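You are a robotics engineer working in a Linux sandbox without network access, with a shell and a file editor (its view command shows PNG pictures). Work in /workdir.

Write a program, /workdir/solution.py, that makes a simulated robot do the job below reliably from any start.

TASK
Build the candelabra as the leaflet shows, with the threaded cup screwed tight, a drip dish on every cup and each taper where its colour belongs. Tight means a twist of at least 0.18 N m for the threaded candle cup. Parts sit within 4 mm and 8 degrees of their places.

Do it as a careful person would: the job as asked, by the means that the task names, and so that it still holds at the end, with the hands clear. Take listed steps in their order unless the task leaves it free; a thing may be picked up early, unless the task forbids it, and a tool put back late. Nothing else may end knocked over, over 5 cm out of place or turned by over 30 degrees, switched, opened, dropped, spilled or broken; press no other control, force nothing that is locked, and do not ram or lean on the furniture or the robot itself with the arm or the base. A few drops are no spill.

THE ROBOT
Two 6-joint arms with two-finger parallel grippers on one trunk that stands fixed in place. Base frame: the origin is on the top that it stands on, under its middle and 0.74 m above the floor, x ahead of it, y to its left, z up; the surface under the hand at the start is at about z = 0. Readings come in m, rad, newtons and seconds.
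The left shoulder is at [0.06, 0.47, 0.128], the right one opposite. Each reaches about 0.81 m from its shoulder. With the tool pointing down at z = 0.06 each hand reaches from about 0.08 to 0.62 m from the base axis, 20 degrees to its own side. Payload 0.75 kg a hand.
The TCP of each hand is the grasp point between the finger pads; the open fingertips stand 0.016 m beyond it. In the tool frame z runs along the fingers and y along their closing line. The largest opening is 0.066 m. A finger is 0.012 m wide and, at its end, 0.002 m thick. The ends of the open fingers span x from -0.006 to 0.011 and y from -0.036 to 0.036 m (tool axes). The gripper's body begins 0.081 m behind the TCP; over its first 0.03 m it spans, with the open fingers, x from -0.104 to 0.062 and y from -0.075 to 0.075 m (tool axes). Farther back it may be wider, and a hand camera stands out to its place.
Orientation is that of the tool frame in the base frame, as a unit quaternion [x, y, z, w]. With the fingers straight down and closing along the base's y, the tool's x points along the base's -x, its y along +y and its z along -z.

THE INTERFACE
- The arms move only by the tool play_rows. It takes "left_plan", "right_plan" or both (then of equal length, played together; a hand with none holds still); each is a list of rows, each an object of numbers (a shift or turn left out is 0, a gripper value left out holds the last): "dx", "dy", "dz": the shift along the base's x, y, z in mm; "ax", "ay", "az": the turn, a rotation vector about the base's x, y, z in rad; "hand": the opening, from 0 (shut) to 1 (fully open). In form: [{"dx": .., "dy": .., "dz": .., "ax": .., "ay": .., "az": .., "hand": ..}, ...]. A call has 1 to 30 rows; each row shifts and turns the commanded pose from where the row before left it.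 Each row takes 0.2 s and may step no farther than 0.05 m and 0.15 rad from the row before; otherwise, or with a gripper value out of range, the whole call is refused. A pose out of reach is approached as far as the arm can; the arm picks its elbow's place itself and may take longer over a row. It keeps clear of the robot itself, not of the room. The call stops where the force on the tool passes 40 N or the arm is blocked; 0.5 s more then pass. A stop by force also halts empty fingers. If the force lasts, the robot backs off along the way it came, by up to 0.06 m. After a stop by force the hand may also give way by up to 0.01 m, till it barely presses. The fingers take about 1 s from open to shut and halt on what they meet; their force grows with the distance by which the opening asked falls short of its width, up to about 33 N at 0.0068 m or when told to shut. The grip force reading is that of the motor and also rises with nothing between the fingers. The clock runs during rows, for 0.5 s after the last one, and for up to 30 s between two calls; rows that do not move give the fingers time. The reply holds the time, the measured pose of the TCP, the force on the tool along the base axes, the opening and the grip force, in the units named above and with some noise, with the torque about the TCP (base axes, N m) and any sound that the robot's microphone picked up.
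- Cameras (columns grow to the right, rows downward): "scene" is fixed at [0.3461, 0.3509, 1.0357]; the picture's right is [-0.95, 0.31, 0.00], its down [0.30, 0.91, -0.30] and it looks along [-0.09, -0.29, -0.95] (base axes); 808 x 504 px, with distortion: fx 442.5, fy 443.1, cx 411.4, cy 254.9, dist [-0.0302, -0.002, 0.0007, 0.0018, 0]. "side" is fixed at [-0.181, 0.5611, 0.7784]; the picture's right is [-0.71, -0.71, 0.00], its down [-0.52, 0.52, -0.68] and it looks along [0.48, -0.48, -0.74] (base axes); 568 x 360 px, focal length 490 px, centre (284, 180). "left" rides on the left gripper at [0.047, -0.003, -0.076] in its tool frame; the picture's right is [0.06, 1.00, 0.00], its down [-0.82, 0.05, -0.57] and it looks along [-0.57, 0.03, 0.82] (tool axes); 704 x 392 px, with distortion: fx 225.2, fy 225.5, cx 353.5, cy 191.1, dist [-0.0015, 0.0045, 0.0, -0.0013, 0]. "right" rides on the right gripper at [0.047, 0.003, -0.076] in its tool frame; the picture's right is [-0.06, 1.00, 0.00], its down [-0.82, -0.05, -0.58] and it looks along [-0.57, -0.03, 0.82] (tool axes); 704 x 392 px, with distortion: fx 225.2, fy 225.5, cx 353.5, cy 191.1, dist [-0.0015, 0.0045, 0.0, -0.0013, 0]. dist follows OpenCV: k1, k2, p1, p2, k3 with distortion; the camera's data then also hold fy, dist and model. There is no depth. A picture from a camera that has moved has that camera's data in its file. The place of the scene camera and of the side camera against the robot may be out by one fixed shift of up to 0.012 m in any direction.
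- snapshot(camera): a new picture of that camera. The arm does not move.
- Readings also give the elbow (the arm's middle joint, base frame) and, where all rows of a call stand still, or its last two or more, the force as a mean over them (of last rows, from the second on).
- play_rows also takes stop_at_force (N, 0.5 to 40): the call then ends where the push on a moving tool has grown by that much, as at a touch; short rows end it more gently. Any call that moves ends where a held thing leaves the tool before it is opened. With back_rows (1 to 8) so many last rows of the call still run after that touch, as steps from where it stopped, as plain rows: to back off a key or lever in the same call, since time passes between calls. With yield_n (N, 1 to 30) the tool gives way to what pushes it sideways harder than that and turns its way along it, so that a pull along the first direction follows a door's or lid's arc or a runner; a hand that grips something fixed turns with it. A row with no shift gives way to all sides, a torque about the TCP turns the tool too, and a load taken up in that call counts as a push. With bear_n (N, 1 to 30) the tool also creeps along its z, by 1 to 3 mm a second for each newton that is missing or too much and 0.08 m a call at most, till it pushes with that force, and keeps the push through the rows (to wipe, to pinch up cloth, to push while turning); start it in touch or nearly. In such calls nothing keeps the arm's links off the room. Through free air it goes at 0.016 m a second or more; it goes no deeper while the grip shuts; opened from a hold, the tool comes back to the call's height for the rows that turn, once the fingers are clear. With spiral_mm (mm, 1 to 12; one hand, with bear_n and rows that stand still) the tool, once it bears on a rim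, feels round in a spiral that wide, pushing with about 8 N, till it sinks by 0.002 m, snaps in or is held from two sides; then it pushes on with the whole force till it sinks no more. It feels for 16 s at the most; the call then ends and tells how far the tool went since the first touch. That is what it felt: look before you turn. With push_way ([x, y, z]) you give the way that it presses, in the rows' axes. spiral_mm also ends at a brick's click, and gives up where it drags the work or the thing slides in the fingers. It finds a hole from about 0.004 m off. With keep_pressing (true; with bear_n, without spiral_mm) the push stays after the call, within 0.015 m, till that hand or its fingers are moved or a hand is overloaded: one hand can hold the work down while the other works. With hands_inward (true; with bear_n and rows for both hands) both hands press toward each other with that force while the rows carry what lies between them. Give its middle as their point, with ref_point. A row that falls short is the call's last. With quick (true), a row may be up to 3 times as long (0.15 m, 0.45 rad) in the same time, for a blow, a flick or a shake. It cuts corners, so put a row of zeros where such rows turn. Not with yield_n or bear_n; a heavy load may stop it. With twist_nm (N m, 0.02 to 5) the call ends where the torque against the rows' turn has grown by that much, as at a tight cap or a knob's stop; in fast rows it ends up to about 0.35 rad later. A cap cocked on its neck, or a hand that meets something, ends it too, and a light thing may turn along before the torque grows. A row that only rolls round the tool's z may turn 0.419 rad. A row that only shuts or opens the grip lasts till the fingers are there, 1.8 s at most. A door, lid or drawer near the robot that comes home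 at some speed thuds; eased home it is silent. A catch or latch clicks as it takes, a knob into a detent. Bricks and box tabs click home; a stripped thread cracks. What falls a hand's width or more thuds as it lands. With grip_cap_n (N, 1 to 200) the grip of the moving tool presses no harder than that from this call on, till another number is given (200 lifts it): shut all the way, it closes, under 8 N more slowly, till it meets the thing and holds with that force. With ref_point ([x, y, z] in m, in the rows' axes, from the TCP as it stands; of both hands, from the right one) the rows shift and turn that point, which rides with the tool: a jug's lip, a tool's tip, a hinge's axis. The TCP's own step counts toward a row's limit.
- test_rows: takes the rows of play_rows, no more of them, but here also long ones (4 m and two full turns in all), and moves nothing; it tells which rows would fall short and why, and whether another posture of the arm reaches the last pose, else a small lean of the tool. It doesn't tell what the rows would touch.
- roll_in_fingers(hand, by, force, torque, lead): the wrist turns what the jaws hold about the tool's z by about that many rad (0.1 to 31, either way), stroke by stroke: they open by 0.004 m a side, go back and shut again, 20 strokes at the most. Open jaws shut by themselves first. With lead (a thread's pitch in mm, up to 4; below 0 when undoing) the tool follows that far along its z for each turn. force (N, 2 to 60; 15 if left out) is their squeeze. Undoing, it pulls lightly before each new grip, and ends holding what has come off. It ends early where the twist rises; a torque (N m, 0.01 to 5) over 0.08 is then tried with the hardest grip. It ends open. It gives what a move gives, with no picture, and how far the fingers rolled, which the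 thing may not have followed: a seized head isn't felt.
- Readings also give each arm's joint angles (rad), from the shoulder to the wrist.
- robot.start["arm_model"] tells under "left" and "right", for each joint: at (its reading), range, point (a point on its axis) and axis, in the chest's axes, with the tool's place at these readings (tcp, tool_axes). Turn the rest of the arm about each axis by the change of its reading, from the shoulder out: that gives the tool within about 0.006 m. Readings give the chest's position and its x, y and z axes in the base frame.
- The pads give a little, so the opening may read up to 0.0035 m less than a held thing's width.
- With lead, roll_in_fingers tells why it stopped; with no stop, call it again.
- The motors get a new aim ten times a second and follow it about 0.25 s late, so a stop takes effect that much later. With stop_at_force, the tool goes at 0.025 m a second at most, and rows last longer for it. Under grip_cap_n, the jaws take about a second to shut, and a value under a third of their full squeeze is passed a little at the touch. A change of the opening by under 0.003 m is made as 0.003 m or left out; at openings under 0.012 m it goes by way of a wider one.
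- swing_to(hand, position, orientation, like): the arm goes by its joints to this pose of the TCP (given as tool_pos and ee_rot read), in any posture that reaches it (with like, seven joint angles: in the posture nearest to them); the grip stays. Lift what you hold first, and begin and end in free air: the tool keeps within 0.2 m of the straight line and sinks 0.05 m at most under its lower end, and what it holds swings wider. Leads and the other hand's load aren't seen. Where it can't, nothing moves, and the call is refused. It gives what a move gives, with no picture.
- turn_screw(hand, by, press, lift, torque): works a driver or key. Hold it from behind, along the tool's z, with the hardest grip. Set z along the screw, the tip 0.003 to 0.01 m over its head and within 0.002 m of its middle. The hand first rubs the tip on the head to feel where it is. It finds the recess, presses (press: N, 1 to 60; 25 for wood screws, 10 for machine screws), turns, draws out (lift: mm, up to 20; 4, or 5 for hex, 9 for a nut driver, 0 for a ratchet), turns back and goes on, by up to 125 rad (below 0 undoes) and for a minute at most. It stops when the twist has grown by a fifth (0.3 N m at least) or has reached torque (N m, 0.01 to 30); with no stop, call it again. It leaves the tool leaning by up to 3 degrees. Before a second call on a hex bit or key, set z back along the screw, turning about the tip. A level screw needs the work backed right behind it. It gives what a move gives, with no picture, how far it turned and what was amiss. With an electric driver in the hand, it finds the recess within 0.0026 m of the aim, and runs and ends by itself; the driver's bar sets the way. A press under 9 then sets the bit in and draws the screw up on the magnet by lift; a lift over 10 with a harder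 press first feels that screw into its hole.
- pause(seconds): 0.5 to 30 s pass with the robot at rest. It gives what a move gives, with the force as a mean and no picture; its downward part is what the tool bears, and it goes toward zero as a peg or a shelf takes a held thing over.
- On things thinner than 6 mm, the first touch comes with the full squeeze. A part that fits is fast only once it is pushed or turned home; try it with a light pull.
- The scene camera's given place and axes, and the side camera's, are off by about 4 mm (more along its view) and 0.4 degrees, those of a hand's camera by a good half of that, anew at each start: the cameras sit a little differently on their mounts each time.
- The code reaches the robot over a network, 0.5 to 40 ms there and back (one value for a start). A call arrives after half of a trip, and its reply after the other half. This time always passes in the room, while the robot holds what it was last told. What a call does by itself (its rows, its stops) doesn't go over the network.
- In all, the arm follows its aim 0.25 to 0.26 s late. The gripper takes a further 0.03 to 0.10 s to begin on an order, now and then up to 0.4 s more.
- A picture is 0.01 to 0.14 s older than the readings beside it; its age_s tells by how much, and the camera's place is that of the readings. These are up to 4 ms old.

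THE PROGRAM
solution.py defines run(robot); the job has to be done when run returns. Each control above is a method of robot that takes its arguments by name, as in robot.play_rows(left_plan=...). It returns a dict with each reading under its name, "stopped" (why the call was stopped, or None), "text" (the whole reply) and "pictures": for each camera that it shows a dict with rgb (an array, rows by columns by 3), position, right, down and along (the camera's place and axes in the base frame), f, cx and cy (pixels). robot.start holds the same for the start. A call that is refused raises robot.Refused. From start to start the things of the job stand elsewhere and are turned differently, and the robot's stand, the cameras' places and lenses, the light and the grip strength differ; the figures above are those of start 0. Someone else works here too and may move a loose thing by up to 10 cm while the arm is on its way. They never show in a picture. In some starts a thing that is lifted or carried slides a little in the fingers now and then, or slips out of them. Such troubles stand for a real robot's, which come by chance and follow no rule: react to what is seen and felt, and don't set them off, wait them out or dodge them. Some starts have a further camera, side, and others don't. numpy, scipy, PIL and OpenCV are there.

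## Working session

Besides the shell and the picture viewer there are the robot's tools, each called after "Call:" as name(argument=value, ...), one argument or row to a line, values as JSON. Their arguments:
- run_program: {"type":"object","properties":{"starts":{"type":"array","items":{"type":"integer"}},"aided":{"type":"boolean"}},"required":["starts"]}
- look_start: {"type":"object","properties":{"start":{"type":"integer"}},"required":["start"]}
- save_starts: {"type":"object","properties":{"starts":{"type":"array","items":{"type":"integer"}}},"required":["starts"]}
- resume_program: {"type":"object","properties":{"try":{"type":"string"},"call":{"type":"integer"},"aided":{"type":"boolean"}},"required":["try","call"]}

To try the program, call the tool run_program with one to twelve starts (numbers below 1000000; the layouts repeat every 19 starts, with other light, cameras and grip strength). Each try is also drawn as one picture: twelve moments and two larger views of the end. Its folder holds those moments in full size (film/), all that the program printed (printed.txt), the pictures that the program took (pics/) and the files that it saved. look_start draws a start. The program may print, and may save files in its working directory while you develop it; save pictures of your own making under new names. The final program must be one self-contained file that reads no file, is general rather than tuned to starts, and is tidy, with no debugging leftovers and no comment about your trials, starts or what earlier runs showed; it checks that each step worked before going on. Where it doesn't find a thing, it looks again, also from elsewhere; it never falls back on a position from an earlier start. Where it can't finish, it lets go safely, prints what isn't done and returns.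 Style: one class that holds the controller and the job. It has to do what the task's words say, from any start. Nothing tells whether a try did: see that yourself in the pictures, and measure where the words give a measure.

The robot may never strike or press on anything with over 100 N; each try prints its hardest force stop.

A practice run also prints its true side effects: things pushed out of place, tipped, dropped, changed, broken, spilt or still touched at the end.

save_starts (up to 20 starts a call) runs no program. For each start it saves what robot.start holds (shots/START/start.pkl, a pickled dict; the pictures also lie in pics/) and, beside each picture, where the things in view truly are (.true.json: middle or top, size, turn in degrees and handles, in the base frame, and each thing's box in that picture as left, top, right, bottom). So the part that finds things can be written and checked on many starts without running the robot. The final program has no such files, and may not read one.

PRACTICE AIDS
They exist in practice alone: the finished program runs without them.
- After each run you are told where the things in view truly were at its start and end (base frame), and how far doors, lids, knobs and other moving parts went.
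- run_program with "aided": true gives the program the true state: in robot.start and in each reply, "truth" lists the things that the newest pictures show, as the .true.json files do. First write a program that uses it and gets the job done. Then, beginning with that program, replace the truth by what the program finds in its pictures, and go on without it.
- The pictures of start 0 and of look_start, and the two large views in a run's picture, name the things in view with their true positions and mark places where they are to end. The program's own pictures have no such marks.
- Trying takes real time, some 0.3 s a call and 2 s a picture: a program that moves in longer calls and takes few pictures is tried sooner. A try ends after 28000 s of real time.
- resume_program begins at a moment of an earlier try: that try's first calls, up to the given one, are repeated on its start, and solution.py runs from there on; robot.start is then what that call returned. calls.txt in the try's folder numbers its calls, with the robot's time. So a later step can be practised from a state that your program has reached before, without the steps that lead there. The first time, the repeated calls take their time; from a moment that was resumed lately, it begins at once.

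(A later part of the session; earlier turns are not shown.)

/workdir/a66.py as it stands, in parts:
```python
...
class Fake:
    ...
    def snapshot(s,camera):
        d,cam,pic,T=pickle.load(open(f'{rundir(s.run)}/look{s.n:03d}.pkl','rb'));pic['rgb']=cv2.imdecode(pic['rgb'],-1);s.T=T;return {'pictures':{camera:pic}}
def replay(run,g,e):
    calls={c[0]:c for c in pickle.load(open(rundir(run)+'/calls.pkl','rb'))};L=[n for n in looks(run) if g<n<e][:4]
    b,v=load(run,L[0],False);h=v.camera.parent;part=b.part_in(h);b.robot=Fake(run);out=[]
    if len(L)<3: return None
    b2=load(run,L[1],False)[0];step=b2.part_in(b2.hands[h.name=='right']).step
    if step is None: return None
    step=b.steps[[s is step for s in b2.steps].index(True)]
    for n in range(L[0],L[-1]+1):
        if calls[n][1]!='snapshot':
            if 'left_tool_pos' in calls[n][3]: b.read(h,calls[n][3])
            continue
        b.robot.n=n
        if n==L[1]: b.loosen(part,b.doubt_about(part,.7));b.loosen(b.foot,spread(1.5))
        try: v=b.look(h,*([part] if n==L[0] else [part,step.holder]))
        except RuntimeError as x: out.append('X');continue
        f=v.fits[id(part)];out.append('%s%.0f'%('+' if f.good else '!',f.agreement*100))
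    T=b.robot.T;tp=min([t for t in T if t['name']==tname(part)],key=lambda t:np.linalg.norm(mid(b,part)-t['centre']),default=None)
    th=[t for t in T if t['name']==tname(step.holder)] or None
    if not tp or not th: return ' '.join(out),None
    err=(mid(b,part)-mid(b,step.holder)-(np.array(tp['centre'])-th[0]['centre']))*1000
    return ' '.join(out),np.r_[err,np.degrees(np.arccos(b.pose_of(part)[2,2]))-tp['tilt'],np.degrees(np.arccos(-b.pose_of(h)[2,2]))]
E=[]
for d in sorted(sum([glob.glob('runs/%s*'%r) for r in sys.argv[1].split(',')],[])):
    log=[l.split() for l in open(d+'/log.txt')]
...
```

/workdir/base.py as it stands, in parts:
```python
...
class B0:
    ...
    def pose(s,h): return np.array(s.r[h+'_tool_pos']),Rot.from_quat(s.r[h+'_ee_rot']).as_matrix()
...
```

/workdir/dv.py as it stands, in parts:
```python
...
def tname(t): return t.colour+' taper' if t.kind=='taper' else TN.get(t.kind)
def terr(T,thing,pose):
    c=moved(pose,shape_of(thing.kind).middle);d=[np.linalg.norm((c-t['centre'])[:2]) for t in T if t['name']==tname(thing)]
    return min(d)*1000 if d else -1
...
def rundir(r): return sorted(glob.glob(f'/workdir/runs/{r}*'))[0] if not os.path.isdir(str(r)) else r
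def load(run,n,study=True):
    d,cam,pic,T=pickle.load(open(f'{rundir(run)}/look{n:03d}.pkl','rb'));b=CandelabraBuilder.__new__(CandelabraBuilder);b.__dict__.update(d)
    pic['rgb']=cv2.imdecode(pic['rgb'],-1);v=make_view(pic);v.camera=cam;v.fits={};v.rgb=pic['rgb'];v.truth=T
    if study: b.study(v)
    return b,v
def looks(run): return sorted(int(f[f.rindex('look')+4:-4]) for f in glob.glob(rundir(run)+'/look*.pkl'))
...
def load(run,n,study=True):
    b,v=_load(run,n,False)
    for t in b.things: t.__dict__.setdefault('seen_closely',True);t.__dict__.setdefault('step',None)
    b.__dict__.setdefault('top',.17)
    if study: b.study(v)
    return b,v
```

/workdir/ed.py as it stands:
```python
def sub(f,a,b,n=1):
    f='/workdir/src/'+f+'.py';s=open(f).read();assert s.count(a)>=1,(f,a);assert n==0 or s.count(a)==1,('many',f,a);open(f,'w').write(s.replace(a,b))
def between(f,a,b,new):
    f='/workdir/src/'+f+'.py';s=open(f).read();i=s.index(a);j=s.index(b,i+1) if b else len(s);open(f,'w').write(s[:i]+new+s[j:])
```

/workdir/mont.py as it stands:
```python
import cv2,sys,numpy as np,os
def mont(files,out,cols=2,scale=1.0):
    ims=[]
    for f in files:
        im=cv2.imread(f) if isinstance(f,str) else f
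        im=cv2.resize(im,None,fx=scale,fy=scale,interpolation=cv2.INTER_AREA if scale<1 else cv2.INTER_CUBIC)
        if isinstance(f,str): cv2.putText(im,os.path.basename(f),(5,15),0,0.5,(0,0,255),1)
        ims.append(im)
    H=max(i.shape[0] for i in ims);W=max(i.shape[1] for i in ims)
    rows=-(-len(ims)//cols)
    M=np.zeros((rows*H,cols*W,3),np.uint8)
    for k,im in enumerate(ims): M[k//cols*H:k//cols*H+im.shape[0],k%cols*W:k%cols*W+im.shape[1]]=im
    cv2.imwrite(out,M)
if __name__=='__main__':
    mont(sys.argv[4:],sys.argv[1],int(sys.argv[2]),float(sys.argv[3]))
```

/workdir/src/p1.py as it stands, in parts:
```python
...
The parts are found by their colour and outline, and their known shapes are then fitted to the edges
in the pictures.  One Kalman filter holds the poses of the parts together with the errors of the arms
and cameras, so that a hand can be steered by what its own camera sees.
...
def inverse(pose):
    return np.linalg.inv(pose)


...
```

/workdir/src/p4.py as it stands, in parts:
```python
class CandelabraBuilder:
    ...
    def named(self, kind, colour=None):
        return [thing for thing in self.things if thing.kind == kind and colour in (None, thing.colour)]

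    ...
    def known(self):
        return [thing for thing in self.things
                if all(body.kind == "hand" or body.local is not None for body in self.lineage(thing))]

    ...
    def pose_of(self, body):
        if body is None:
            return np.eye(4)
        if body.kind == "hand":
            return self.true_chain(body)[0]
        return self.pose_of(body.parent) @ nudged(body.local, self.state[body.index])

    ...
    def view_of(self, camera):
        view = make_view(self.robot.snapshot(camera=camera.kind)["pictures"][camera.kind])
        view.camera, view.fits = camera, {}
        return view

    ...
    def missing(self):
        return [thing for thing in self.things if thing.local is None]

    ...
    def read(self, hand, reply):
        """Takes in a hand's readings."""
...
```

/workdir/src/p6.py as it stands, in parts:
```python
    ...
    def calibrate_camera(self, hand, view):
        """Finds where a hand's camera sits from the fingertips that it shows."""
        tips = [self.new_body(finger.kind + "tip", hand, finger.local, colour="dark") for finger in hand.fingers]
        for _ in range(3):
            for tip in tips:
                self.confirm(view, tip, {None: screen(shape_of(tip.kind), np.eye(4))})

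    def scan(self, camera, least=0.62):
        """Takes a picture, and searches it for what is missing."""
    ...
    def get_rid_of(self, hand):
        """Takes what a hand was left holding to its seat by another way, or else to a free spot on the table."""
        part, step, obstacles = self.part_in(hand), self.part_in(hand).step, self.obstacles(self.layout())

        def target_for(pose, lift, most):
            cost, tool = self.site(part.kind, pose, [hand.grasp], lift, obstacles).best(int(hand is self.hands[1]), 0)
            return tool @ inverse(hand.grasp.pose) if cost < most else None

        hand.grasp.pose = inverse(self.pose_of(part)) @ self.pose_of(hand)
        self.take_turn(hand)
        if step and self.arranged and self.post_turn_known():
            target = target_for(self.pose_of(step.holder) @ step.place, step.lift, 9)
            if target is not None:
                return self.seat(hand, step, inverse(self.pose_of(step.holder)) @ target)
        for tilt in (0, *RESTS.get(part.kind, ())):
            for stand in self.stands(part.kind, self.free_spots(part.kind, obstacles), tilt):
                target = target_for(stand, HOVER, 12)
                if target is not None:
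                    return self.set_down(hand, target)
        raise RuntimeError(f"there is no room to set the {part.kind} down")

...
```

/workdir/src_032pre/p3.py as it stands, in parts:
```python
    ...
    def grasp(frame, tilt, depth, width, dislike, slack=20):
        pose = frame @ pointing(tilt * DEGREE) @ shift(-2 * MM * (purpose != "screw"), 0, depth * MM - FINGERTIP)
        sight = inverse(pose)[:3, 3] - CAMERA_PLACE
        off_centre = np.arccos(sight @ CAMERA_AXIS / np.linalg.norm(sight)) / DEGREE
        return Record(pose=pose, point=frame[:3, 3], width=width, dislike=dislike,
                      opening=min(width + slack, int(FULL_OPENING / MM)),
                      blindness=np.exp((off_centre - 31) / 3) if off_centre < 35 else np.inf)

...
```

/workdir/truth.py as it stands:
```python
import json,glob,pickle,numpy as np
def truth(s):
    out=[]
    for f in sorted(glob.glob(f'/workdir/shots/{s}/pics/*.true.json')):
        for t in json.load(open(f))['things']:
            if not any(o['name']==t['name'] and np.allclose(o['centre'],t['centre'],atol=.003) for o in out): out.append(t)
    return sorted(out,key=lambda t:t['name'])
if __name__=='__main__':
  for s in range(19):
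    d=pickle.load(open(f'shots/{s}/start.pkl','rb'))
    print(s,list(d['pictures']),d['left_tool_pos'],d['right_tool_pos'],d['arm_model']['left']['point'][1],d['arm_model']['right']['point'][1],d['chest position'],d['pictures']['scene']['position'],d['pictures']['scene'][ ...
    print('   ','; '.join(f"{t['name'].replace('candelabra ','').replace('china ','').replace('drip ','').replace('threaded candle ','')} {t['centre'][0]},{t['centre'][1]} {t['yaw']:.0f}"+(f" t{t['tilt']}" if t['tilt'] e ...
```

```bash
cd /workdir && python - <<'E'
from ed import *
sub('p6','''        hand.grasp.pose = inverse(self.pose_of(part)) @ self.pose_of(hand)
''','''        hand.grasp.pose[:3, :3] = (inverse(self.pose_of(part)) @ self.pose_of(hand))[:3, :3]
''')
E
cat P.sh; cat > a68.py <<'E'
from dv import *
import sys
# replay the survey of runs; what is missing or wrong at its end
class Fake:
    def __init__(s,run): s.run=run
    def snapshot(s,camera):
        d,cam,pic,T=pickle.load(open(f'{rundir(s.run)}/look{s.n:03d}.pkl','rb'));pic['rgb']=cv2.imdecode(pic['rgb'],-1);s.T+=T or [];return {'pictures':{camera:pic}}
for d in sorted(sum([glob.glob('runs/%s*'%r) for r in sys.argv[1].split(',')],[])):
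    calls={c[0]:c for c in pickle.load(open(d+'/calls.pkl','rb'))};L=looks(d);e=min(int(f[f.rindex('chk')+3:-4]) for f in glob.glob(d+'/chk*'))
    b,v=load(d,L[0],False);b.robot=Fake(d);b.robot.T=[];o=[]
    for n in range(L[0],e+1):
        if calls[n][1]!='snapshot':
            for h in b.hands: b.read(h,calls[n][3])
            continue
        b.robot.n=n;c=[c for c in b.fixed_cameras+[h.camera for h in b.hands] if c.kind==calls[n][2]['camera']][0];v=b.scan(c)
        if c.parent: b.calibrate_camera(c.parent,v)
        o.append(len(b.missing()))
    bad=[(t.kind,round(terr(b.robot.T,t,b.pose_of(t)))) for t in b.known() if tname(t) and terr(b.robot.T,t,b.pose_of(t))>9]
    print(d[5:],o,[t.kind for t in b.missing()],bad,np.round(b.pose_of(b.named('cup')[0])[:3,2],1) if b.named('cup')[0].local is not None else '',flush=True)
E
(time python a68.py 031) > v/a68.txt 2>&1 & (time ./P.sh 'range(19)') > v/P.txt 2>&1; wait; cat v/a68.txt; cut -c1-200 v/P.txt
```

```text
#!/bin/bash
cd /workdir; python -c "import dv"; export OMP_NUM_THREADS=1 OPENBLAS_NUM_THREADS=1
timeout 540 python a13.py "list($1)[::2]" > v/a.txt 2>&1 & timeout 540 python a13.py "list($1)[1::2]" > v/b.txt 2>&1; wait; cat v/a.txt v/b.txt | cut -c1-250
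031_start0 [3, 1, 0, 0, 0, 0] [] [('taper', 11)] [ 0.8 -0.6  0. ]
031_start1 [1, 1, 0, 0, 0, 0] [] [] [ 0.7 -0.7  0. ]
031_start10 [0, 0, 0, 0, 0, 0] [] [] [ 0.4 -0.9  0. ]
031_start11 [0, 0, 0, 0, 0, 0] [] [('taper', 12)] [0.9 0.4 0. ]
031_start12 [0, 0, 0, 0, 0, 0] [] [] [ 0.7 -0.8  0. ]
031_start13 [1, 0, 0, 0, 0, 0] [] [] [ 0.9 -0.4  0. ]
031_start4 [0, 0, 0, 0, 0, 0] [] [] [-1.  0. -0.]
031_start5 [1, 1, 0, 0, 0, 0] [] [('foot', 9), ('long arm', 12), ('short arm', 9), ('bead', 10), ('collar', 11), ('taper', 10), ('taper', 10), ('taper', 10), ('taper', 10), ('taper', 10), ('dish', 9), ('dish', 10), ('dish', 10)] [-0. -1. -0.]
031_start6 [0, 0, 0, 0, 0, 0] [] [] [ 0.2 -1.   0. ]
031_start7 [1, 1, 1, 0, 0, 0] [] [] [ 0.9 -0.5  0. ]
031_start8 [1, 1, 1, 1, 1, 1] ['leaflet'] [] [-1.   0.1  0. ]
031_start9 [0, 0, 0, 0, 0, 0] [] [] [-0.4  0.9  0. ]

real	3m44.025s
user	3m0.793s
sys	0m2.035s
0 [0.0, 0.0] q0 72.3 scr0.5; [0.0, 0.0] q1 72.3 scr0.5; 25s
     lo:l15/2.3 be:r27/2.1 sh:l15/1.7 co:l15/1.3 cu:l55/2.3+l0/1.1 di:r15/1.3 di:l15/1.3 di:r40/3.1 di:r15/6.2[7s] di:r27/2.0 cr:r40/3.9 pi:r46/4.9 pi:r40/3.0 bl:l40/3.2 bl:r15/0.5
2 [0.0, 0.0] q0 74.6 scr0.5; - 34s
     lo:l15/2.0 be:l15/1.8 sh:l15/1.4 co:l15/1.2 cu:l90/2.3+l-45/1.8+l0/1.2 di:l15/1.3 di:r15/2.9 di:l15/2.8 di:r15/1.5 di:r40/2.5 pi:r40/4.0 cr:r40/3.8 bl:r40/3.0 bl:r15/3.1 pi:r15/0.6
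4 [0.0, 0.0] q0 72.6 scr0.5; - 29s
     lo:l15/1.9 be:l15/0.9 sh:l15/1.5 co:l15/0.9 cu:l-45/2.0+l0/1.1 di:r15/1.2 di:l15/1.4 di:l40/5.7 di:r27/3.2 di:r46/3.9 cr:r40/4.0 pi:r46/3.9 pi:r27/1.9 bl:r15/0.4 bl:r15/0.8+l15/1.7
6 [0.0, 0.0] q0 68.7 scr0.8; - 29s
     lo:l27/2.4 be:l27/1.2 sh:l27/3.1 co:l27/1.8 cu:l-45/2.2+r27/2.6+r0/1.5 di:r15/1.8 di:r15/1.2 di:r15/1.4 di:r15/2.9 di:l40/4.7 bl:r15/2.2[4s] cr:r15/1.5 pi:r40/3.3 pi:r15/0.5 bl:r15/0.3
8 [0.0, 0.0] q0 73.4 scr2.1; - 18s
     lo:l15/3.4 be:l27/2.0 sh:l15/1.8 co:l15/1.6 cu:l-45/2.2+l0/2.7 di:r27/1.4 di:l40/3.7 di:l52/4.8 di:r40/3.9 di:r27/2.4 cr:r40/4.4 pi:r46/4.7 pi:r27/2.5 bl:l27/2.2 bl:r15/0.5
10 - [0.0, 0.0] q1 73.9 scr1.9; 27s
     lo:l15/1.7 be:l15/1.2 sh:l15/2.0 co:l15/1.5 cu:l45/2.3+r40/2.7+r0/2.7[4s] di:l15/1.1 di:r15/1.1 di:r15/3.0 di:r46/4.5 di:r40/4.5 bl:r40/6.1[5s] pi:r15/1.3 pi:r15/1.7 bl:r15/1.3 cr:r15/1.0
12 [0.0, 0.0] q0 72.9 scr1.5; - 12s
     lo:l15/2.0 be:l15/1.0 sh:l15/1.2 co:l15/0.9 cu:l45/2.4+l0/2.1 di:l27/2.6 di:r27/1.6 di:l27/2.0 di:r27/1.4 di:r40/2.3 bl:r15/0.9+l27/1.6[4s] pi:r46/4.4 pi:r27/5.4 cr:r40/3.5 bl:r27/1.5
14 [-3.0, 2.0] q0 79.6 scr1.8; - drag left 3.2 22s
     lo:l27/1.9 be:l27/1.1 sh:l15/1.3 co:l15/0.9 cu:l-110/4.4+l-45/1.6+l0/2.5 di:r15/1.3(room20) di:l15/1.2 di:l15/2.2 di:r27/2.0 di:r40/2.2 cr:r40/4.3 pi:r52/5.3 pi:r27/2.0 bl:r15/0.5 bl:r40/2.6+l15/
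16 - [0.0, 0.0] q1 67.5 scr0.7; 7s
     lo:l27/2.5 be:l27/1.4 sh:l15/3.1 co:l27/1.8 cu:l-45/2.2+r27/2.0+r0/1.3 di:r15/1.1 di:l40/2.7 di:r27/1.8 di:r15/3.0 di:r27/2.4 bl:l27/1.8 cr:r15/1.4 pi:r27/2.4 pi:r15/1.9 bl:r15/0.3
18 - [0.0, 0.0] q1 74.6 scr0.7; 9s
     lo:l15/2.2 be:l27/1.8 sh:l15/2.4 co:l15/1.9 cu:l55/3.2+r40/2.7+r0/1.3 di:r15/2.2 di:r27/1.3 di:r15/2.2 di:r15/1.9 di:r27/2.7 cr:r15/3.0 pi:r27/1.9 pi:l15/1.1+l40/2.7 bl:r15/1.0 bl:l15/0.4
1 - [0.0, 0.0] q1 79.3 scr0.5; 26s
     lo:l15/2.3 be:l40/2.1 sh:l15/1.3 co:l15/0.8 cu:l90/2.9+l-45/1.8+l0/1.2 di:r15/1.3 di:l40/3.3 di:r40/3.9 di:r27/4.6 di:r40/3.3 cr:r40/4.0 pi:r40/3.5 pi:r40/3.3 bl:r15/0.5 bl:r15/0.6+l15/1.0
3 - [0.0, 4.0] q1 77.6 scr0.8; drag left 3.1 41s
     lo:l15/2.1 be:l52/6.0 sh:l15/1.5 co:l15/1.1 cu:l-45/1.4+l0/1.4 di:l-20/6.3[14s] di:r15/1.1 di:r27/3.1 di:r40/4.1 di:r27/3.5 bl:r15/1.3+l15/1.3[10s] pi:r27/2.6 pi:r15/2.8 cr:r27/1.5 bl:r15/0.4
5 [0.0, 0.0] q0 77.2 scr0.3; - 18s
     lo:l15/1.6 be:l15/2.4 sh:l27/2.4 co:l15/1.5 cu:l-45/1.6+l0/0.9 di:l27/1.8 di:r15/1.4 di:l40/3.3 di:r15/2.5+l15/1.8[5s] di:r40/3.0 cr:r46/4.4 pi:r46/4.5 bl:r15/0.4+l15/1.0[4s] pi:r40/3.6 bl:r15/0.
7 - - - - - - - - - - - - - - - - - - - - - - - - - - - - 22s
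     lo:XXXX[0.01 0.22] be:r27/2.6 sh:l15/2.6 co:l15/1.4 cu:l-70/2.5+l55/3.6+l0/1.2 di:l27/1.5 di:r15/1.5 di:r15/4.9 di:r40/3.0 di:r52/3.7 cr:r40/4.2[4s] pi:r46/5.1[3s] pi:r40/3.1 bl:l27/3.1 bl:r15/0.
9 [0.0, 0.0] q0 73.8 scr0.7; - 17s
     lo:l27/3.3 be:l27/1.2 sh:l27/2.3 co:r27/1.8 cu:l90/3.2+r55/8.4+r0/1.3 di:r15/2.1 di:r15/1.3 di:r15/2.5 di:r27/2.6 di:l46/3.4 bl:r27/2.6 cr:r15/1.4 pi:r27/1.3 pi:r15/0.9 bl:r15/0.3
11 [0.0, 0.0] q0 78.7 scr0.2; [0.0, 0.0] q1 77.8 scr0.2; 17s
     lo:l15/1.6 be:l15/0.9 sh:l15/2.5 co:l27/2.5 cu:l-45/2.9+l0/0.8 di:r27/1.4 di:l27/1.5 di:l27/2.3 di:l40/5.3 di:r40/3.6 cr:r46/4.8 pi:r46/4.9 pi:r46/4.5 bl:l52/5.5 bl:r15/0.8
13 - [0.0, 0.0] q1 89.4 scr0.3; 14s
     lo:l15/3.2 be:r46/3.9 sh:l15/1.2 co:l15/1.3 cu:l90/4.3+r-45/2.0+l0/1.7 di:l27/2.5 di:r27/2.8 di:r15/1.6+l27/1.5[4s] di:r27/2.0 di:l52/7.4 bl:l46/5.6 cr:r46/4.8 pi:l40/4.1 bl:r27/2.1 pi:r27/1.4
15 - - - - - - - - 6s
     lo:XXXX[0.13 0.33](room18) be:l15/0.9 sh:l15/1.3 co:l15/0.9 cu:l-45/3.0+l0/1.5 di:r15/1.2(room10) di:l15/1.4 di:l15/2.6 di:r27/2.2 di:r40/2.3 cr:r40/5.4 pi:r52/5.3 pi:r27/2.1 bl:r15/0.5 bl:r-45/2
17 [4.0, 0.0] q0 85.6 scr1.1; [4.0, 0.0] q1 79.9 scr1.1; drag right 3.2 43s
     lo:l15/2.0 be:l27/1.6 sh:l27/2.1 co:l15/1.5 cu:l90/1.9+l-45/1.5+l0/1.7 di:r15/1.2 di:r27/3.0+l15/4.5[6s] di:r27/2.6 di:r27/6.5[4s] di:r27/2.4 cr:r27/4.5 pi:l15/4.7 pi:r27/1.9 bl:l27/1.8 bl:r15/0.

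real	5m42.072s
user	8m6.879s
sys	0m0.465s
```

```bash
cd /workdir; ls; wc -l src/*.py; cat build.sh; cat P.sh
```

```text
L.sh
P.sh
S.sh
a1.py
a10.py
a11.py
a12.py
a13.py
a14.py
a15.py
a16.py
a17.py
a18.py
a19.py
a2.py
a20.py
a21.py
a22.py
a23.py
a24.py
a25.py
a26.py
a27.py
a28.py
a29.py
a3.py
a30.py
a31.py
a4.py
a40.py
a41.py
a42.py
a43.py
a44.py
a45.py
a46.py
a47.py
a48.py
a49.py
a5.py
a50.py
a51.py
a52.py
a53.py
a54.py
a55.py
a56.py
a57.py
a58.py
a59.py
a6.py
a60.py
a61.py
a62.py
a63.py
a64.py
a65.py
a66.py
a67.py
a68.py
a7.py
a8.py
a9.py
all.py
armres.npy
ba.pkl
ba.py
ba0.pkl
base.py
build.sh
col.pkl
dims.json
dims0.json
dv.py
e1.py
e2.py
e3.py
e4.py
e6.py
e7.py
e8.py
e_1.py
e_2.py
e_3.py
e_4.py
e_5.py
e_6.py
e_7.py
ed.py
fing.py
fr.pkl
k0.py
kin.py
leaf.pkl
lg.py
m1.py
m2.py
m20.py
m21.py
m22.py
m23.py
m24.py
m25.py
m26.py
m27.py
m28.py
m29.py
m3.py
m4.py
models.py
mont.py
pics
plot.py
runs
selfd.pkl
sh1.py
shots
solution.py
src
src_030
src_031
src_032pre
src_ctx3
src_ctx4
src_ctx5
start0
t1.py
tap.npy
truth.py
v
vis.py
z1.py
z2.py
    46 src/dev.py
   177 src/p1.py
   288 src/p2.py
   175 src/p3.py
   317 src/p4.py
   354 src/p5.py
   578 src/p6.py
  1935 total
#!/bin/bash
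cd /workdir; if [ "$1" = final ]; then cat src/p?.py > solution.py; else cat src/p?.py src/dev.py $1 > solution.py; fi; python -c "import ast;ast.parse(open('solution.py').read())"
#!/bin/bash
cd /workdir; python -c "import dv"; export OMP_NUM_THREADS=1 OPENBLAS_NUM_THREADS=1
timeout 540 python a13.py "list($1)[::2]" > v/a.txt 2>&1 & timeout 540 python a13.py "list($1)[1::2]" > v/b.txt 2>&1; wait; cat v/a.txt v/b.txt | cut -c1-250
```

```bash
cd /workdir; cat src/p1.py src/p3.py
```

```text
"""Builds the candelabra of the leaflet with a two-armed robot.

The parts are found by their colour and outline, and their known shapes are then fitted to the edges
in the pictures.  One Kalman filter holds the poses of the parts together with the errors of the arms
and cameras, so that a hand can be steered by what its own camera sees.
"""
from functools import lru_cache
from itertools import islice
from types import SimpleNamespace as Record

import cv2
import numpy as np
from scipy.spatial import cKDTree
from scipy.spatial.transform import Rotation

MM = 0.001
DEGREE = np.pi / 180

# The arms: waist (limits counted towards the trunk), shoulder, elbow, forearm roll, wrist pitch, wrist roll.
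UPPER_ARM = np.array([0.0595, 0.0, 0.3])
FOREARM = 0.3
HAND_LENGTH = 0.2
JOINT_LOW = np.array([-1.6, -1.45, 0.5, -2.4, 0.3, -2.9])
JOINT_HIGH = np.array([1.315, 1.15, 2.95, 2.4, 2.1, 2.9])
JOINT_READINGS = [0, 1, 3, 4, 5, 6]

# The soft joints: rad by which one trails its aim, and rad more of that and of sag for each N m that it bears.
JOINT_FRICTION = np.array([3, 9, 3, 2.5, 4, 3]) * 0.001
LOAD_FRICTION = np.array([0, 1.65, 1.5, 0, 0, 0]) * 0.001
LEAST_REVERSAL = np.array([1, 6, 1, 1, 1, 1]) * 0.001  # a joint that is turned back jumps by about this much
JOINT_SAG = np.array([0, 3.6, 2.2, 7, 0, 0]) * 0.001
FULL_OPENING = 66 * MM
FINGERTIP = 16 * MM
CAMERA_PLACE, CAMERA_AXIS = np.array([47, 0, -76]) * MM, np.array([-0.57, 0, 0.82])  # roughly, in the tool's frame
ROW_UNITS = np.array([1000, 1000, 1000, 1, 1, 1])

# Errors of an arm: joint offsets, sag, backlash, a part that wanders with the posture, base and tool.
ARM_SPREAD = 0.001 * np.array([25, 25, 25, 30, 30, 60, 8, 15, 30, 30, 2, 2, 2, 2, 2, 2,
                               2, 2, 3, 4, 4, 5, 4, 4, 3, 2, 2, 2])
BACKLASH, WANDER, BASE, TOOL = slice(10, 16), slice(16, 22), slice(22, 25), slice(25, 28)

# Colours as stretches between two values of log red/green, log blue/green and log brightness, all
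# taken against the green of the table.
COLOURS = {
    "table": [((0.02, 0.01, -0.5), (0.0, 0.0, 0.0)), ((-0.03, -0.02, 0.0), (0.06, 0.03, 0.35))],
    "grey": [((0.19, 0.10, -0.1), (0.26, 0.13, 0.5))],
    "dark": [((0.22, 0.13, -1.2), (0.23, 0.13, -0.3))],
    "white": [((0.25, 0.11, 0.45), (0.26, 0.14, 0.9))],
    "blue": [((0.04, 0.28, 0.1), (0.14, 0.22, 0.0)), ((0.04, 0.27, 0.5), (0.17, 0.19, 0.45))],
    "pink": [((0.64, 0.17, 0.0), (0.38, 0.18, 0.4)), ((0.64, 0.17, 0.2), (0.48, 0.14, -0.2))],
    "cream": [((0.32, 0.0, 0.1), (0.29, 0.07, 0.7))],
    "brass": [((0.52, -0.42, 0.1), (0.3, -0.1, 0.6)), ((0.45, -0.3, -0.2), (0.32, -0.14, -0.1)),
              ((0.48, -0.42, 0.4), (0.3, -0.3, 0.5))],
    "wood": [((0.54, -0.13, 0.0), (0.42, -0.05, -0.3)), ((0.52, -0.14, 0.2), (0.38, -0.06, 0.4))],
}
FINEST_STEP = 0.4 * MM  # outlines so near that a pixel is finer than this are judged in coarser steps
COLOUR_SPREAD = np.array([0.05, 0.05, 0.22], np.float32)

TABLE = ((-0.07, 0.72), (-0.6, 0.62))  # the stretch of x and of y in which things are looked for
THINGS = [("leaflet", "white"), ("foot", "brass"), ("long arm", "brass"), ("short arm", "brass"), ("cup", "brass"),
          ("bead", "white"), ("collar", "blue"), ("taper", "pink"), ("taper", "pink"), ("taper", "blue"),
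          ("taper", "blue"), ("taper", "cream"), ("rack", "wood"), *[("dish", "grey")] * 5]

# The tilts (degrees) at which a thing comes to rest: as it is laid out, and after a fall.
RESTS = {"long arm": (0, 102, 180), "short arm": (0, 102, 180), "bead": (0, 90), "cup": (90, 0, 180),
         "dish": (0, 90, 180), "taper": (0, 90)}

# How a part is held: its width there, the heights on its axis at which it may be taken, and how far
# behind the fingertips that place lies when it stands and when it lies (mm).
GRIPS = {"foot": (40, (62,), 8, 8), "long arm": (36, (11,), 7, 7), "short arm": (36, (11,), 7, 7),
         "bead": (39, (12,), 8, 11), "collar": (43, (6.5,), 3.5, 3.5), "cup": (27, (35,), 11, 12),
         "dish": (53, (7.5,), 3.5, 3.5), "taper": (19, (62, 48, 80, 100), 14, 6)}
GRIP_FORCE, HARDEST_GRIP = 20, 200
HOVER = 60 * MM
BEST_STAND = (0.29, 0.03)  # where both hands reach all round the candelabra
SNUG_TORQUE, TIGHT_TORQUE = 0.16, 0.27  # N m; tight is well over the 0.18 asked for, to cover the reading's error
THREAD_LEAD = 0.2 * MM  # for each rad


def shift(x, y, z):
    pose = np.eye(4)
    pose[:3, 3] = x, y, z
    return pose


def turn(x, y, z):
    """The pose that turns by the given rotation vector."""
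    pose = np.eye(4)
    pose[:3, :3] = cv2.Rodrigues(np.array([x, y, z], float))[0]
    return pose


def inverse(pose):
    return np.linalg.inv(pose)


def moved(pose, points):
    return points @ pose[:3, :3].T + pose[:3, 3]


def nudged(pose, twist):
    """The pose shifted by twist[:3] and turned about its own origin by twist[3:]."""
    result = turn(*twist[3:]) @ pose
    result[:3, 3] = pose[:3, 3] + twist[:3]
    return result


def difference(pose, other):
    """The twist that nudges `other` into `pose`."""
    rotation = Rotation.from_matrix(pose[:3, :3] @ other[:3, :3].T)
    return np.r_[pose[:3, 3] - other[:3, 3], rotation.as_rotvec()]


def carry(lever):
    """The matrix that moves a twist's point of reference by the lever."""
    matrix = np.eye(6)
    matrix[:3, 3:] = np.cross(lever, np.eye(3))
    return matrix


def both(pose):
    """The matrix that turns both halves of a twist as the pose does."""
    return np.kron(np.eye(2), pose[:3, :3])


def spread(across, up=0.0, tilt=0.0, spin=0.0):
    """Standard deviations of a twist, given in mm and degrees."""
    return np.array([across * MM, across * MM, up * MM, tilt * DEGREE, tilt * DEGREE, spin * DEGREE])


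def pointing(tilt):
    """The tool with its fingers down, leaning by `tilt` towards +x, closing along y."""
    return turn(0, np.pi - tilt, 0)


def arm_chain(shoulder, angles):
    """The tool's pose, and a point on and the direction of each joint's axis."""
    waist = turn(0, 0, angles[0])
    elbow = shoulder + moved(waist @ turn(0, angles[1], 0), UPPER_ARM)
    forearm = waist @ turn(0, angles[1] + angles[2], 0) @ turn(0, 0, angles[3])
    wrist = elbow + FOREARM * forearm[:3, 2]
    tool = forearm @ turn(0, angles[4], 0) @ turn(0, 0, angles[5])
    tool[:3, 3] = wrist + HAND_LENGTH * tool[:3, 2]
    points = np.array([shoulder, shoulder, elbow, wrist, wrist, wrist])
    axes = np.array([waist[:3, 2], waist[:3, 1], waist[:3, 1], forearm[:3, 2], forearm[:3, 1], tool[:3, 2]])
    return tool, points, axes


def arm_jacobian(tool, points, axes):
    return np.vstack([np.cross(axes, tool[:3, 3] - points).T, axes.T])


def arm_angles(shoulder, tool):
    """The joint angles for a pose of the tool, or for many; a pose too far away gives the stretched arm."""
    x, y, z = np.moveaxis(tool[..., :3, 3] - HAND_LENGTH * tool[..., :3, 2] - shoulder, -1, 0)
    upper, kink = np.hypot(UPPER_ARM[0], UPPER_ARM[2]), np.arctan2(UPPER_ARM[0], UPPER_ARM[2])
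    bend = np.arccos(np.clip((x * x + y * y + z * z - upper ** 2 - FOREARM ** 2) / (2 * upper * FOREARM), -1, 1))
    waist = np.arctan2(y, x)
    lean = np.arctan2(np.hypot(x, y), z) - np.arctan2(FOREARM * np.sin(bend), upper + FOREARM * np.cos(bend))
    ahead, left, up = np.moveaxis(tool[..., :3, :3], (-2, -1), (0, 1))
    ahead, left = np.cos(waist) * ahead + np.sin(waist) * left, np.cos(waist) * left - np.sin(waist) * ahead
    across, along = (np.cos(lean + bend + angle) * ahead - np.sin(lean + bend + angle) * up for angle in (0, -np.pi / 2))
    return np.stack([waist, lean - kink, bend + kink, np.arctan2(left[2], across[2]),
                     np.arccos(np.clip(along[2], -1, 1)), np.arctan2(along[1], -along[0])], axis=-1)


def gravity_load(tool, points, axes):
    """Rough torques of the links' own weight about shoulder, elbow, forearm roll and wrist pitch."""
    masses = (((points[1] + points[2]) / 2, 0.8, 2), ((points[2] + points[3]) / 2, 0.7, 3),
              (points[3] + 0.08 * tool[:3, 2], 0.9, 6))
    load = np.zeros(6)
    for middle, mass, joints in masses:
        lever = middle - points[:joints]
        load[:joints] += 9.81 * mass * (lever[:, 0] * axes[:joints, 1] - lever[:, 1] * axes[:joints, 0])
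    return load[1:5]


def grounded(kind, attitude):
    """The pose in which a thing that is turned so touches the table, with its middle over the origin."""
    shape = shape_of(kind)
    x, y, _ = moved(attitude, shape.middle)
    return shift(-x, -y, -moved(attitude, shape.vertices)[:, 2].min()) @ attitude


def rests_of(kind, fallen):
    """For each way in which a kind of thing may rest, its poses over the origin of the table."""
    if kind == "leaflet":
        return [[turn(0, 0, yaw * DEGREE) for yaw in range(-40, 40, 2)]]
    ways = []
    for tilt in RESTS.get(kind, (0,))[:None if fallen else 1]:
        rest = shift(0, 0, 8 * MM * (kind == "taper" and tilt == 0)) @ grounded(kind, turn(tilt * DEGREE, 0, 0))
        span = 2 * np.pi if tilt % 180 else np.pi * (kind in ("long arm", "short arm", "rack"))
        ways.append([turn(0, 0, yaw) @ rest for yaw in np.arange(0, span + 0.01, 9 * MM / shape_of(kind).radius)])
    return ways


def likely_poses(view, to_camera, colours, kind, rests, count):
    """The poses on the table in which a shape covers its colour best, and no more than that."""
    shape = shape_of(kind)
    step = (8 if kind == "leaflet" else 3) * MM
    spots = np.stack(np.meshgrid(*[np.arange(low, high, step) for low, high in TABLE], [0.0]), axis=-1).reshape(-1, 3)
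    inside = shape.cloud[np.linspace(0, len(shape.cloud) - 1, 48).astype(int)]
    nearby = cv2.dilate(colours, np.ones((7, 7), np.uint8))
    middles = moved(to_camera, spots + moved(rests[0], shape.middle) * [kind == "leaflet", 0, 1])
    pixels = np.clip(project(view, middles), 0, view.size - 1).astype(int)
    spots = spots[in_picture(view, middles, 0) & (nearby[pixels[:, 1], pixels[:, 0]] > 0.4)][:30000]
    if not len(spots):
        return []
    ways = ring(1, 0, 16)
    scores = []
    for rest in rests:
        cloud = moved(rest, shape.cloud)
        around = cloud[(cloud @ ways.T).argmax(axis=0)] + 9 * MM * ways
        probes = np.vstack([moved(rest, inside), around]) @ to_camera[:3, :3].T
        values = sample(colours, project(view, np.float32(moved(to_camera, spots)[:, None] + probes)))
        scores.append(values[:, :len(inside)].mean(axis=1) - 0.8 * values[:, len(inside):].mean(axis=1))
    best, scores, poses = np.argmax(scores, axis=0), np.max(scores, axis=0), []
    while len(poses) < count and scores.max() > 0.15:
        peak = scores.argmax()
        poses.append(shift(*spots[peak]) @ rests[best[peak]])
        scores[np.linalg.norm(spots - spots[peak], axis=1) < 15 * MM] = 0
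    return poses


def align(view, colours, shape, pose, prior, screens):
    """Fits a shape to the picture from a pose in the camera's frame that is known to the covariance `prior`."""
    line = contour(view, shape, pose, screens, most=150)
    if line.rim.sum() < 12:
        return None
    motion = pixel_jacobian(view, pose, line.points)
    values, vectors = np.linalg.eigh(prior)
    root, twist = vectors * np.sqrt(np.maximum(values, 0)), np.zeros(6)
    blur = np.sqrt(((motion @ root) ** 2).sum(axis=(1, 2)).mean())
    if blur > 1.2:
        pixels, random, draw = project(view, moved(pose, line.points)), np.random.default_rng(0), np.zeros(6)
        for scale, count in ((1.4, 60 * blur ** 2), (min(1.0, 4 / blur), 500), (min(0.5, 1.5 / blur), 300)):
            draws = np.vstack([draw, draw + scale * random.standard_normal((int(min(count, 6000)), 6))])
            shifts = np.float32(draws @ root.T) @ np.float32(motion.reshape(-1, 6).T)
            scores = likeness(view, colours, line, np.float32(pixels) + shifts.reshape(len(draws), -1, 2))
            draw = draws[np.argmax(scores - 0.004 * (draws ** 2).sum(axis=1))]
        twist = root @ draw
    for reaches in ((4, 3, 3), (2, 2, 2)):
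        line = contour(view, shape, nudged(pose, twist), screens)
        if line.rim.sum() < 12:
            return None
        for reach in reaches:
            weight, pull, agreement, support = edge_evidence(view, nudged(pose, twist), line, reach)
            pull = pull + weight @ twist
            twist = prior @ np.linalg.solve(np.eye(6) + weight @ prior, pull)
    pose = nudged(pose, twist)
    pixels = project(view, moved(pose, line.points))[None]
    inner = pixels[:, line.rim] - 1.5 * line.normals[line.rim]
    return Record(pose=pose, weight=weight, pull=pull - weight @ twist, agreement=agreement, size=line.rim.sum(),
                  support=support, score=likeness(view, colours, line, pixels)[0], colour=sample(colours, inner).mean(),
                  table=sample(view.colours["table"], inner).mean())


@lru_cache(maxsize=None)
def hand_spheres(opening):
    """Spheres (x, y, z, radius) that cover the gripper, for an opening in whole mm."""
    shape = shape_of("first finger")
    finger = np.vstack([shape.vertices, shape.cloud[np.unique(np.round(shape.cloud / (7 * MM)), axis=0, return_index=True)[1]]])
    finger = np.c_[finger + [0, opening * MM / 2, 0], np.zeros(len(finger))]
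    spheres = [finger, finger * [1, -1, 1, 1], [[0, 0, z, 0.04] for z in (-0.14, -0.17, -0.2)]]
    for box in (((-32, 32), (-75, 75), (-125, -76)), ((-104, -30), (-28, 28), (-150, -81)),
                ((30, 66), (-25, 25), (-120, -66))):
        grid = np.meshgrid(*[np.linspace(low + 10, high - 10, (high - low) // 20 + 1) for low, high in box], [14])
        spheres.append(np.stack(grid, axis=-1).reshape(-1, 4) * MM)
    return np.vstack(spheres)


def link_spheres(points):
    """Spheres that cover the upper arm and the forearm."""
    centres = np.vstack([np.linspace(points[1], points[2], 8), np.linspace(points[2], points[3], 9)])
    return np.c_[centres, np.full(len(centres), 0.045)]


def placed(pose, spheres):
    return np.c_[moved(pose, spheres[:, :3]), spheres[:, 3]]


def clearance(obstacles, spheres, most=0.04):
    """The smallest gap between the spheres and the obstacles, up to `most`."""
    for radius in np.unique(spheres[:, 3])[::-1]:
        if most > 0:
            gaps = obstacles.query(spheres[spheres[:, 3] == radius, :3], distance_upper_bound=radius + most)[0] - radius
            most = min(most, gaps.min())
    return most


def headroom(spheres):
    """The smallest gap between the spheres and the table."""
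    return (spheres[:, 2] - spheres[:, 3]).min()


@lru_cache(maxsize=None)
def surface_of(kind):
    return cKDTree(shape_of(kind).cloud)


def body_room(angles):
    """How far the hand keeps from its own shoulder, and the wrist from the waist's axis, beyond what they must."""
    _, lean, bend, roll, pitch, _ = np.moveaxis(angles, -1, 0)
    across = UPPER_ARM[0] * np.cos(bend) - UPPER_ARM[2] * np.sin(bend)
    along = UPPER_ARM[0] * np.sin(bend) + UPPER_ARM[2] * np.cos(bend) + FOREARM
    palm = np.sqrt(across ** 2 + along ** 2 + 0.13 ** 2
                   + 2 * 0.13 * (across * np.sin(pitch) * np.cos(roll) + along * np.cos(pitch)))
    return np.minimum(palm - 0.18, across * np.cos(lean + bend) + along * np.sin(lean + bend) - 0.06)


def strain(hand, angles):
    """How awkward a posture is, or each of many; infinite beyond the joints' limits."""
    angles = angles * [-np.sign(hand.shoulder[1]), 1, 1, 1, 1, 1]
    margins, room = np.minimum(angles - JOINT_LOW, JOINT_HIGH - angles), body_room(angles) - 0.015
    cost = np.exp(-np.abs(margins) / [0.08, 0.2, 0.2, 0.2, 0.2, 0.2]) + [0, 0, 0, 0.15, 0, 0.08] * angles ** 2
    return np.where(np.minimum(margins.min(axis=-1), room) < 0, np.inf, cost.sum(axis=-1) + np.exp(-np.abs(room) / 0.02))


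@lru_cache(maxsize=None)
def grasps_of(kind, purpose):
    """The ways to hold a part in order to "carry", "screw" or "turn" it, as poses of the tool in its frame."""
    def grasp(frame, tilt, depth, width, dislike, slack=20):
        pose = frame @ pointing(tilt * DEGREE) @ shift(-2 * MM * (purpose != "screw"), 0, depth * MM - FINGERTIP)
        sight = inverse(pose)[:3, 3] - CAMERA_PLACE
        off_centre = np.arccos(sight @ CAMERA_AXIS / np.linalg.norm(sight)) / DEGREE
        return Record(pose=pose, point=frame[:3, 3], width=width, dislike=dislike,
                      opening=min(width + slack, int(FULL_OPENING / MM)),
                      blindness=np.exp((off_centre - 31) / 3) if off_centre < 35 else np.inf)

    width, heights, standing, lying = GRIPS[kind]
    if purpose == "screw":
        return [grasp(shift(0, 0, heights[0] * MM), 0, standing, width, 0)]
    if purpose == "carry":
        return [grasp(turn(0, 0, azimuth * DEGREE) @ shift(0, 0, height * MM), tilt, standing, width,
                      0.2 * rank + ((tilt - (15 if kind == "taper" else 25)) / 25) ** 2 + 0.5 * (azimuth / 90) ** 2)
                for rank, height in enumerate(heights) for tilt in (-20, 0, 15, 27, 40, 46, 52)
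                for azimuth in (range(-90, 90, 10) if kind.endswith("arm") else (0,))]
    if kind.endswith("arm"):
        return [grasp(shift(x * MM, 0, 18 * MM) @ turn(roll * DEGREE, 0, 0), tilt, 6, 7, 2 + abs(tilt) / 50, 13)
                for x in (-35, 35) for roll in (-140, -102, -60, -40, 40, 60, 102, 140) for tilt in (-20, 0, 20)]
    grasps = [grasp(shift(0, 0, heights[0] * MM), side * tilt, depth, width, abs(tilt - 45) / 50 + (slack < 20), slack)
              for side in (1, -1) for tilt in (35, 45, 55, 70, 90, 110, 135, 180)
              for depth, slack in ((lying, 20), (lying / 2, 12))]
    if kind == "cup":
        grasps += [grasp(shift(0, 0, 23 * MM) @ turn(side * np.pi / 2, 0, 0), 0, 10, 46, 2) for side in (1, -1)]
    return grasps


@lru_cache(maxsize=None)
def spins_of(kind):
    """The turns about its own axis that leave a part as it is."""
    return np.array([turn(0, 0, angle * DEGREE) for angle in range(0, 360, 180 if kind.endswith("arm") else 10)])
```

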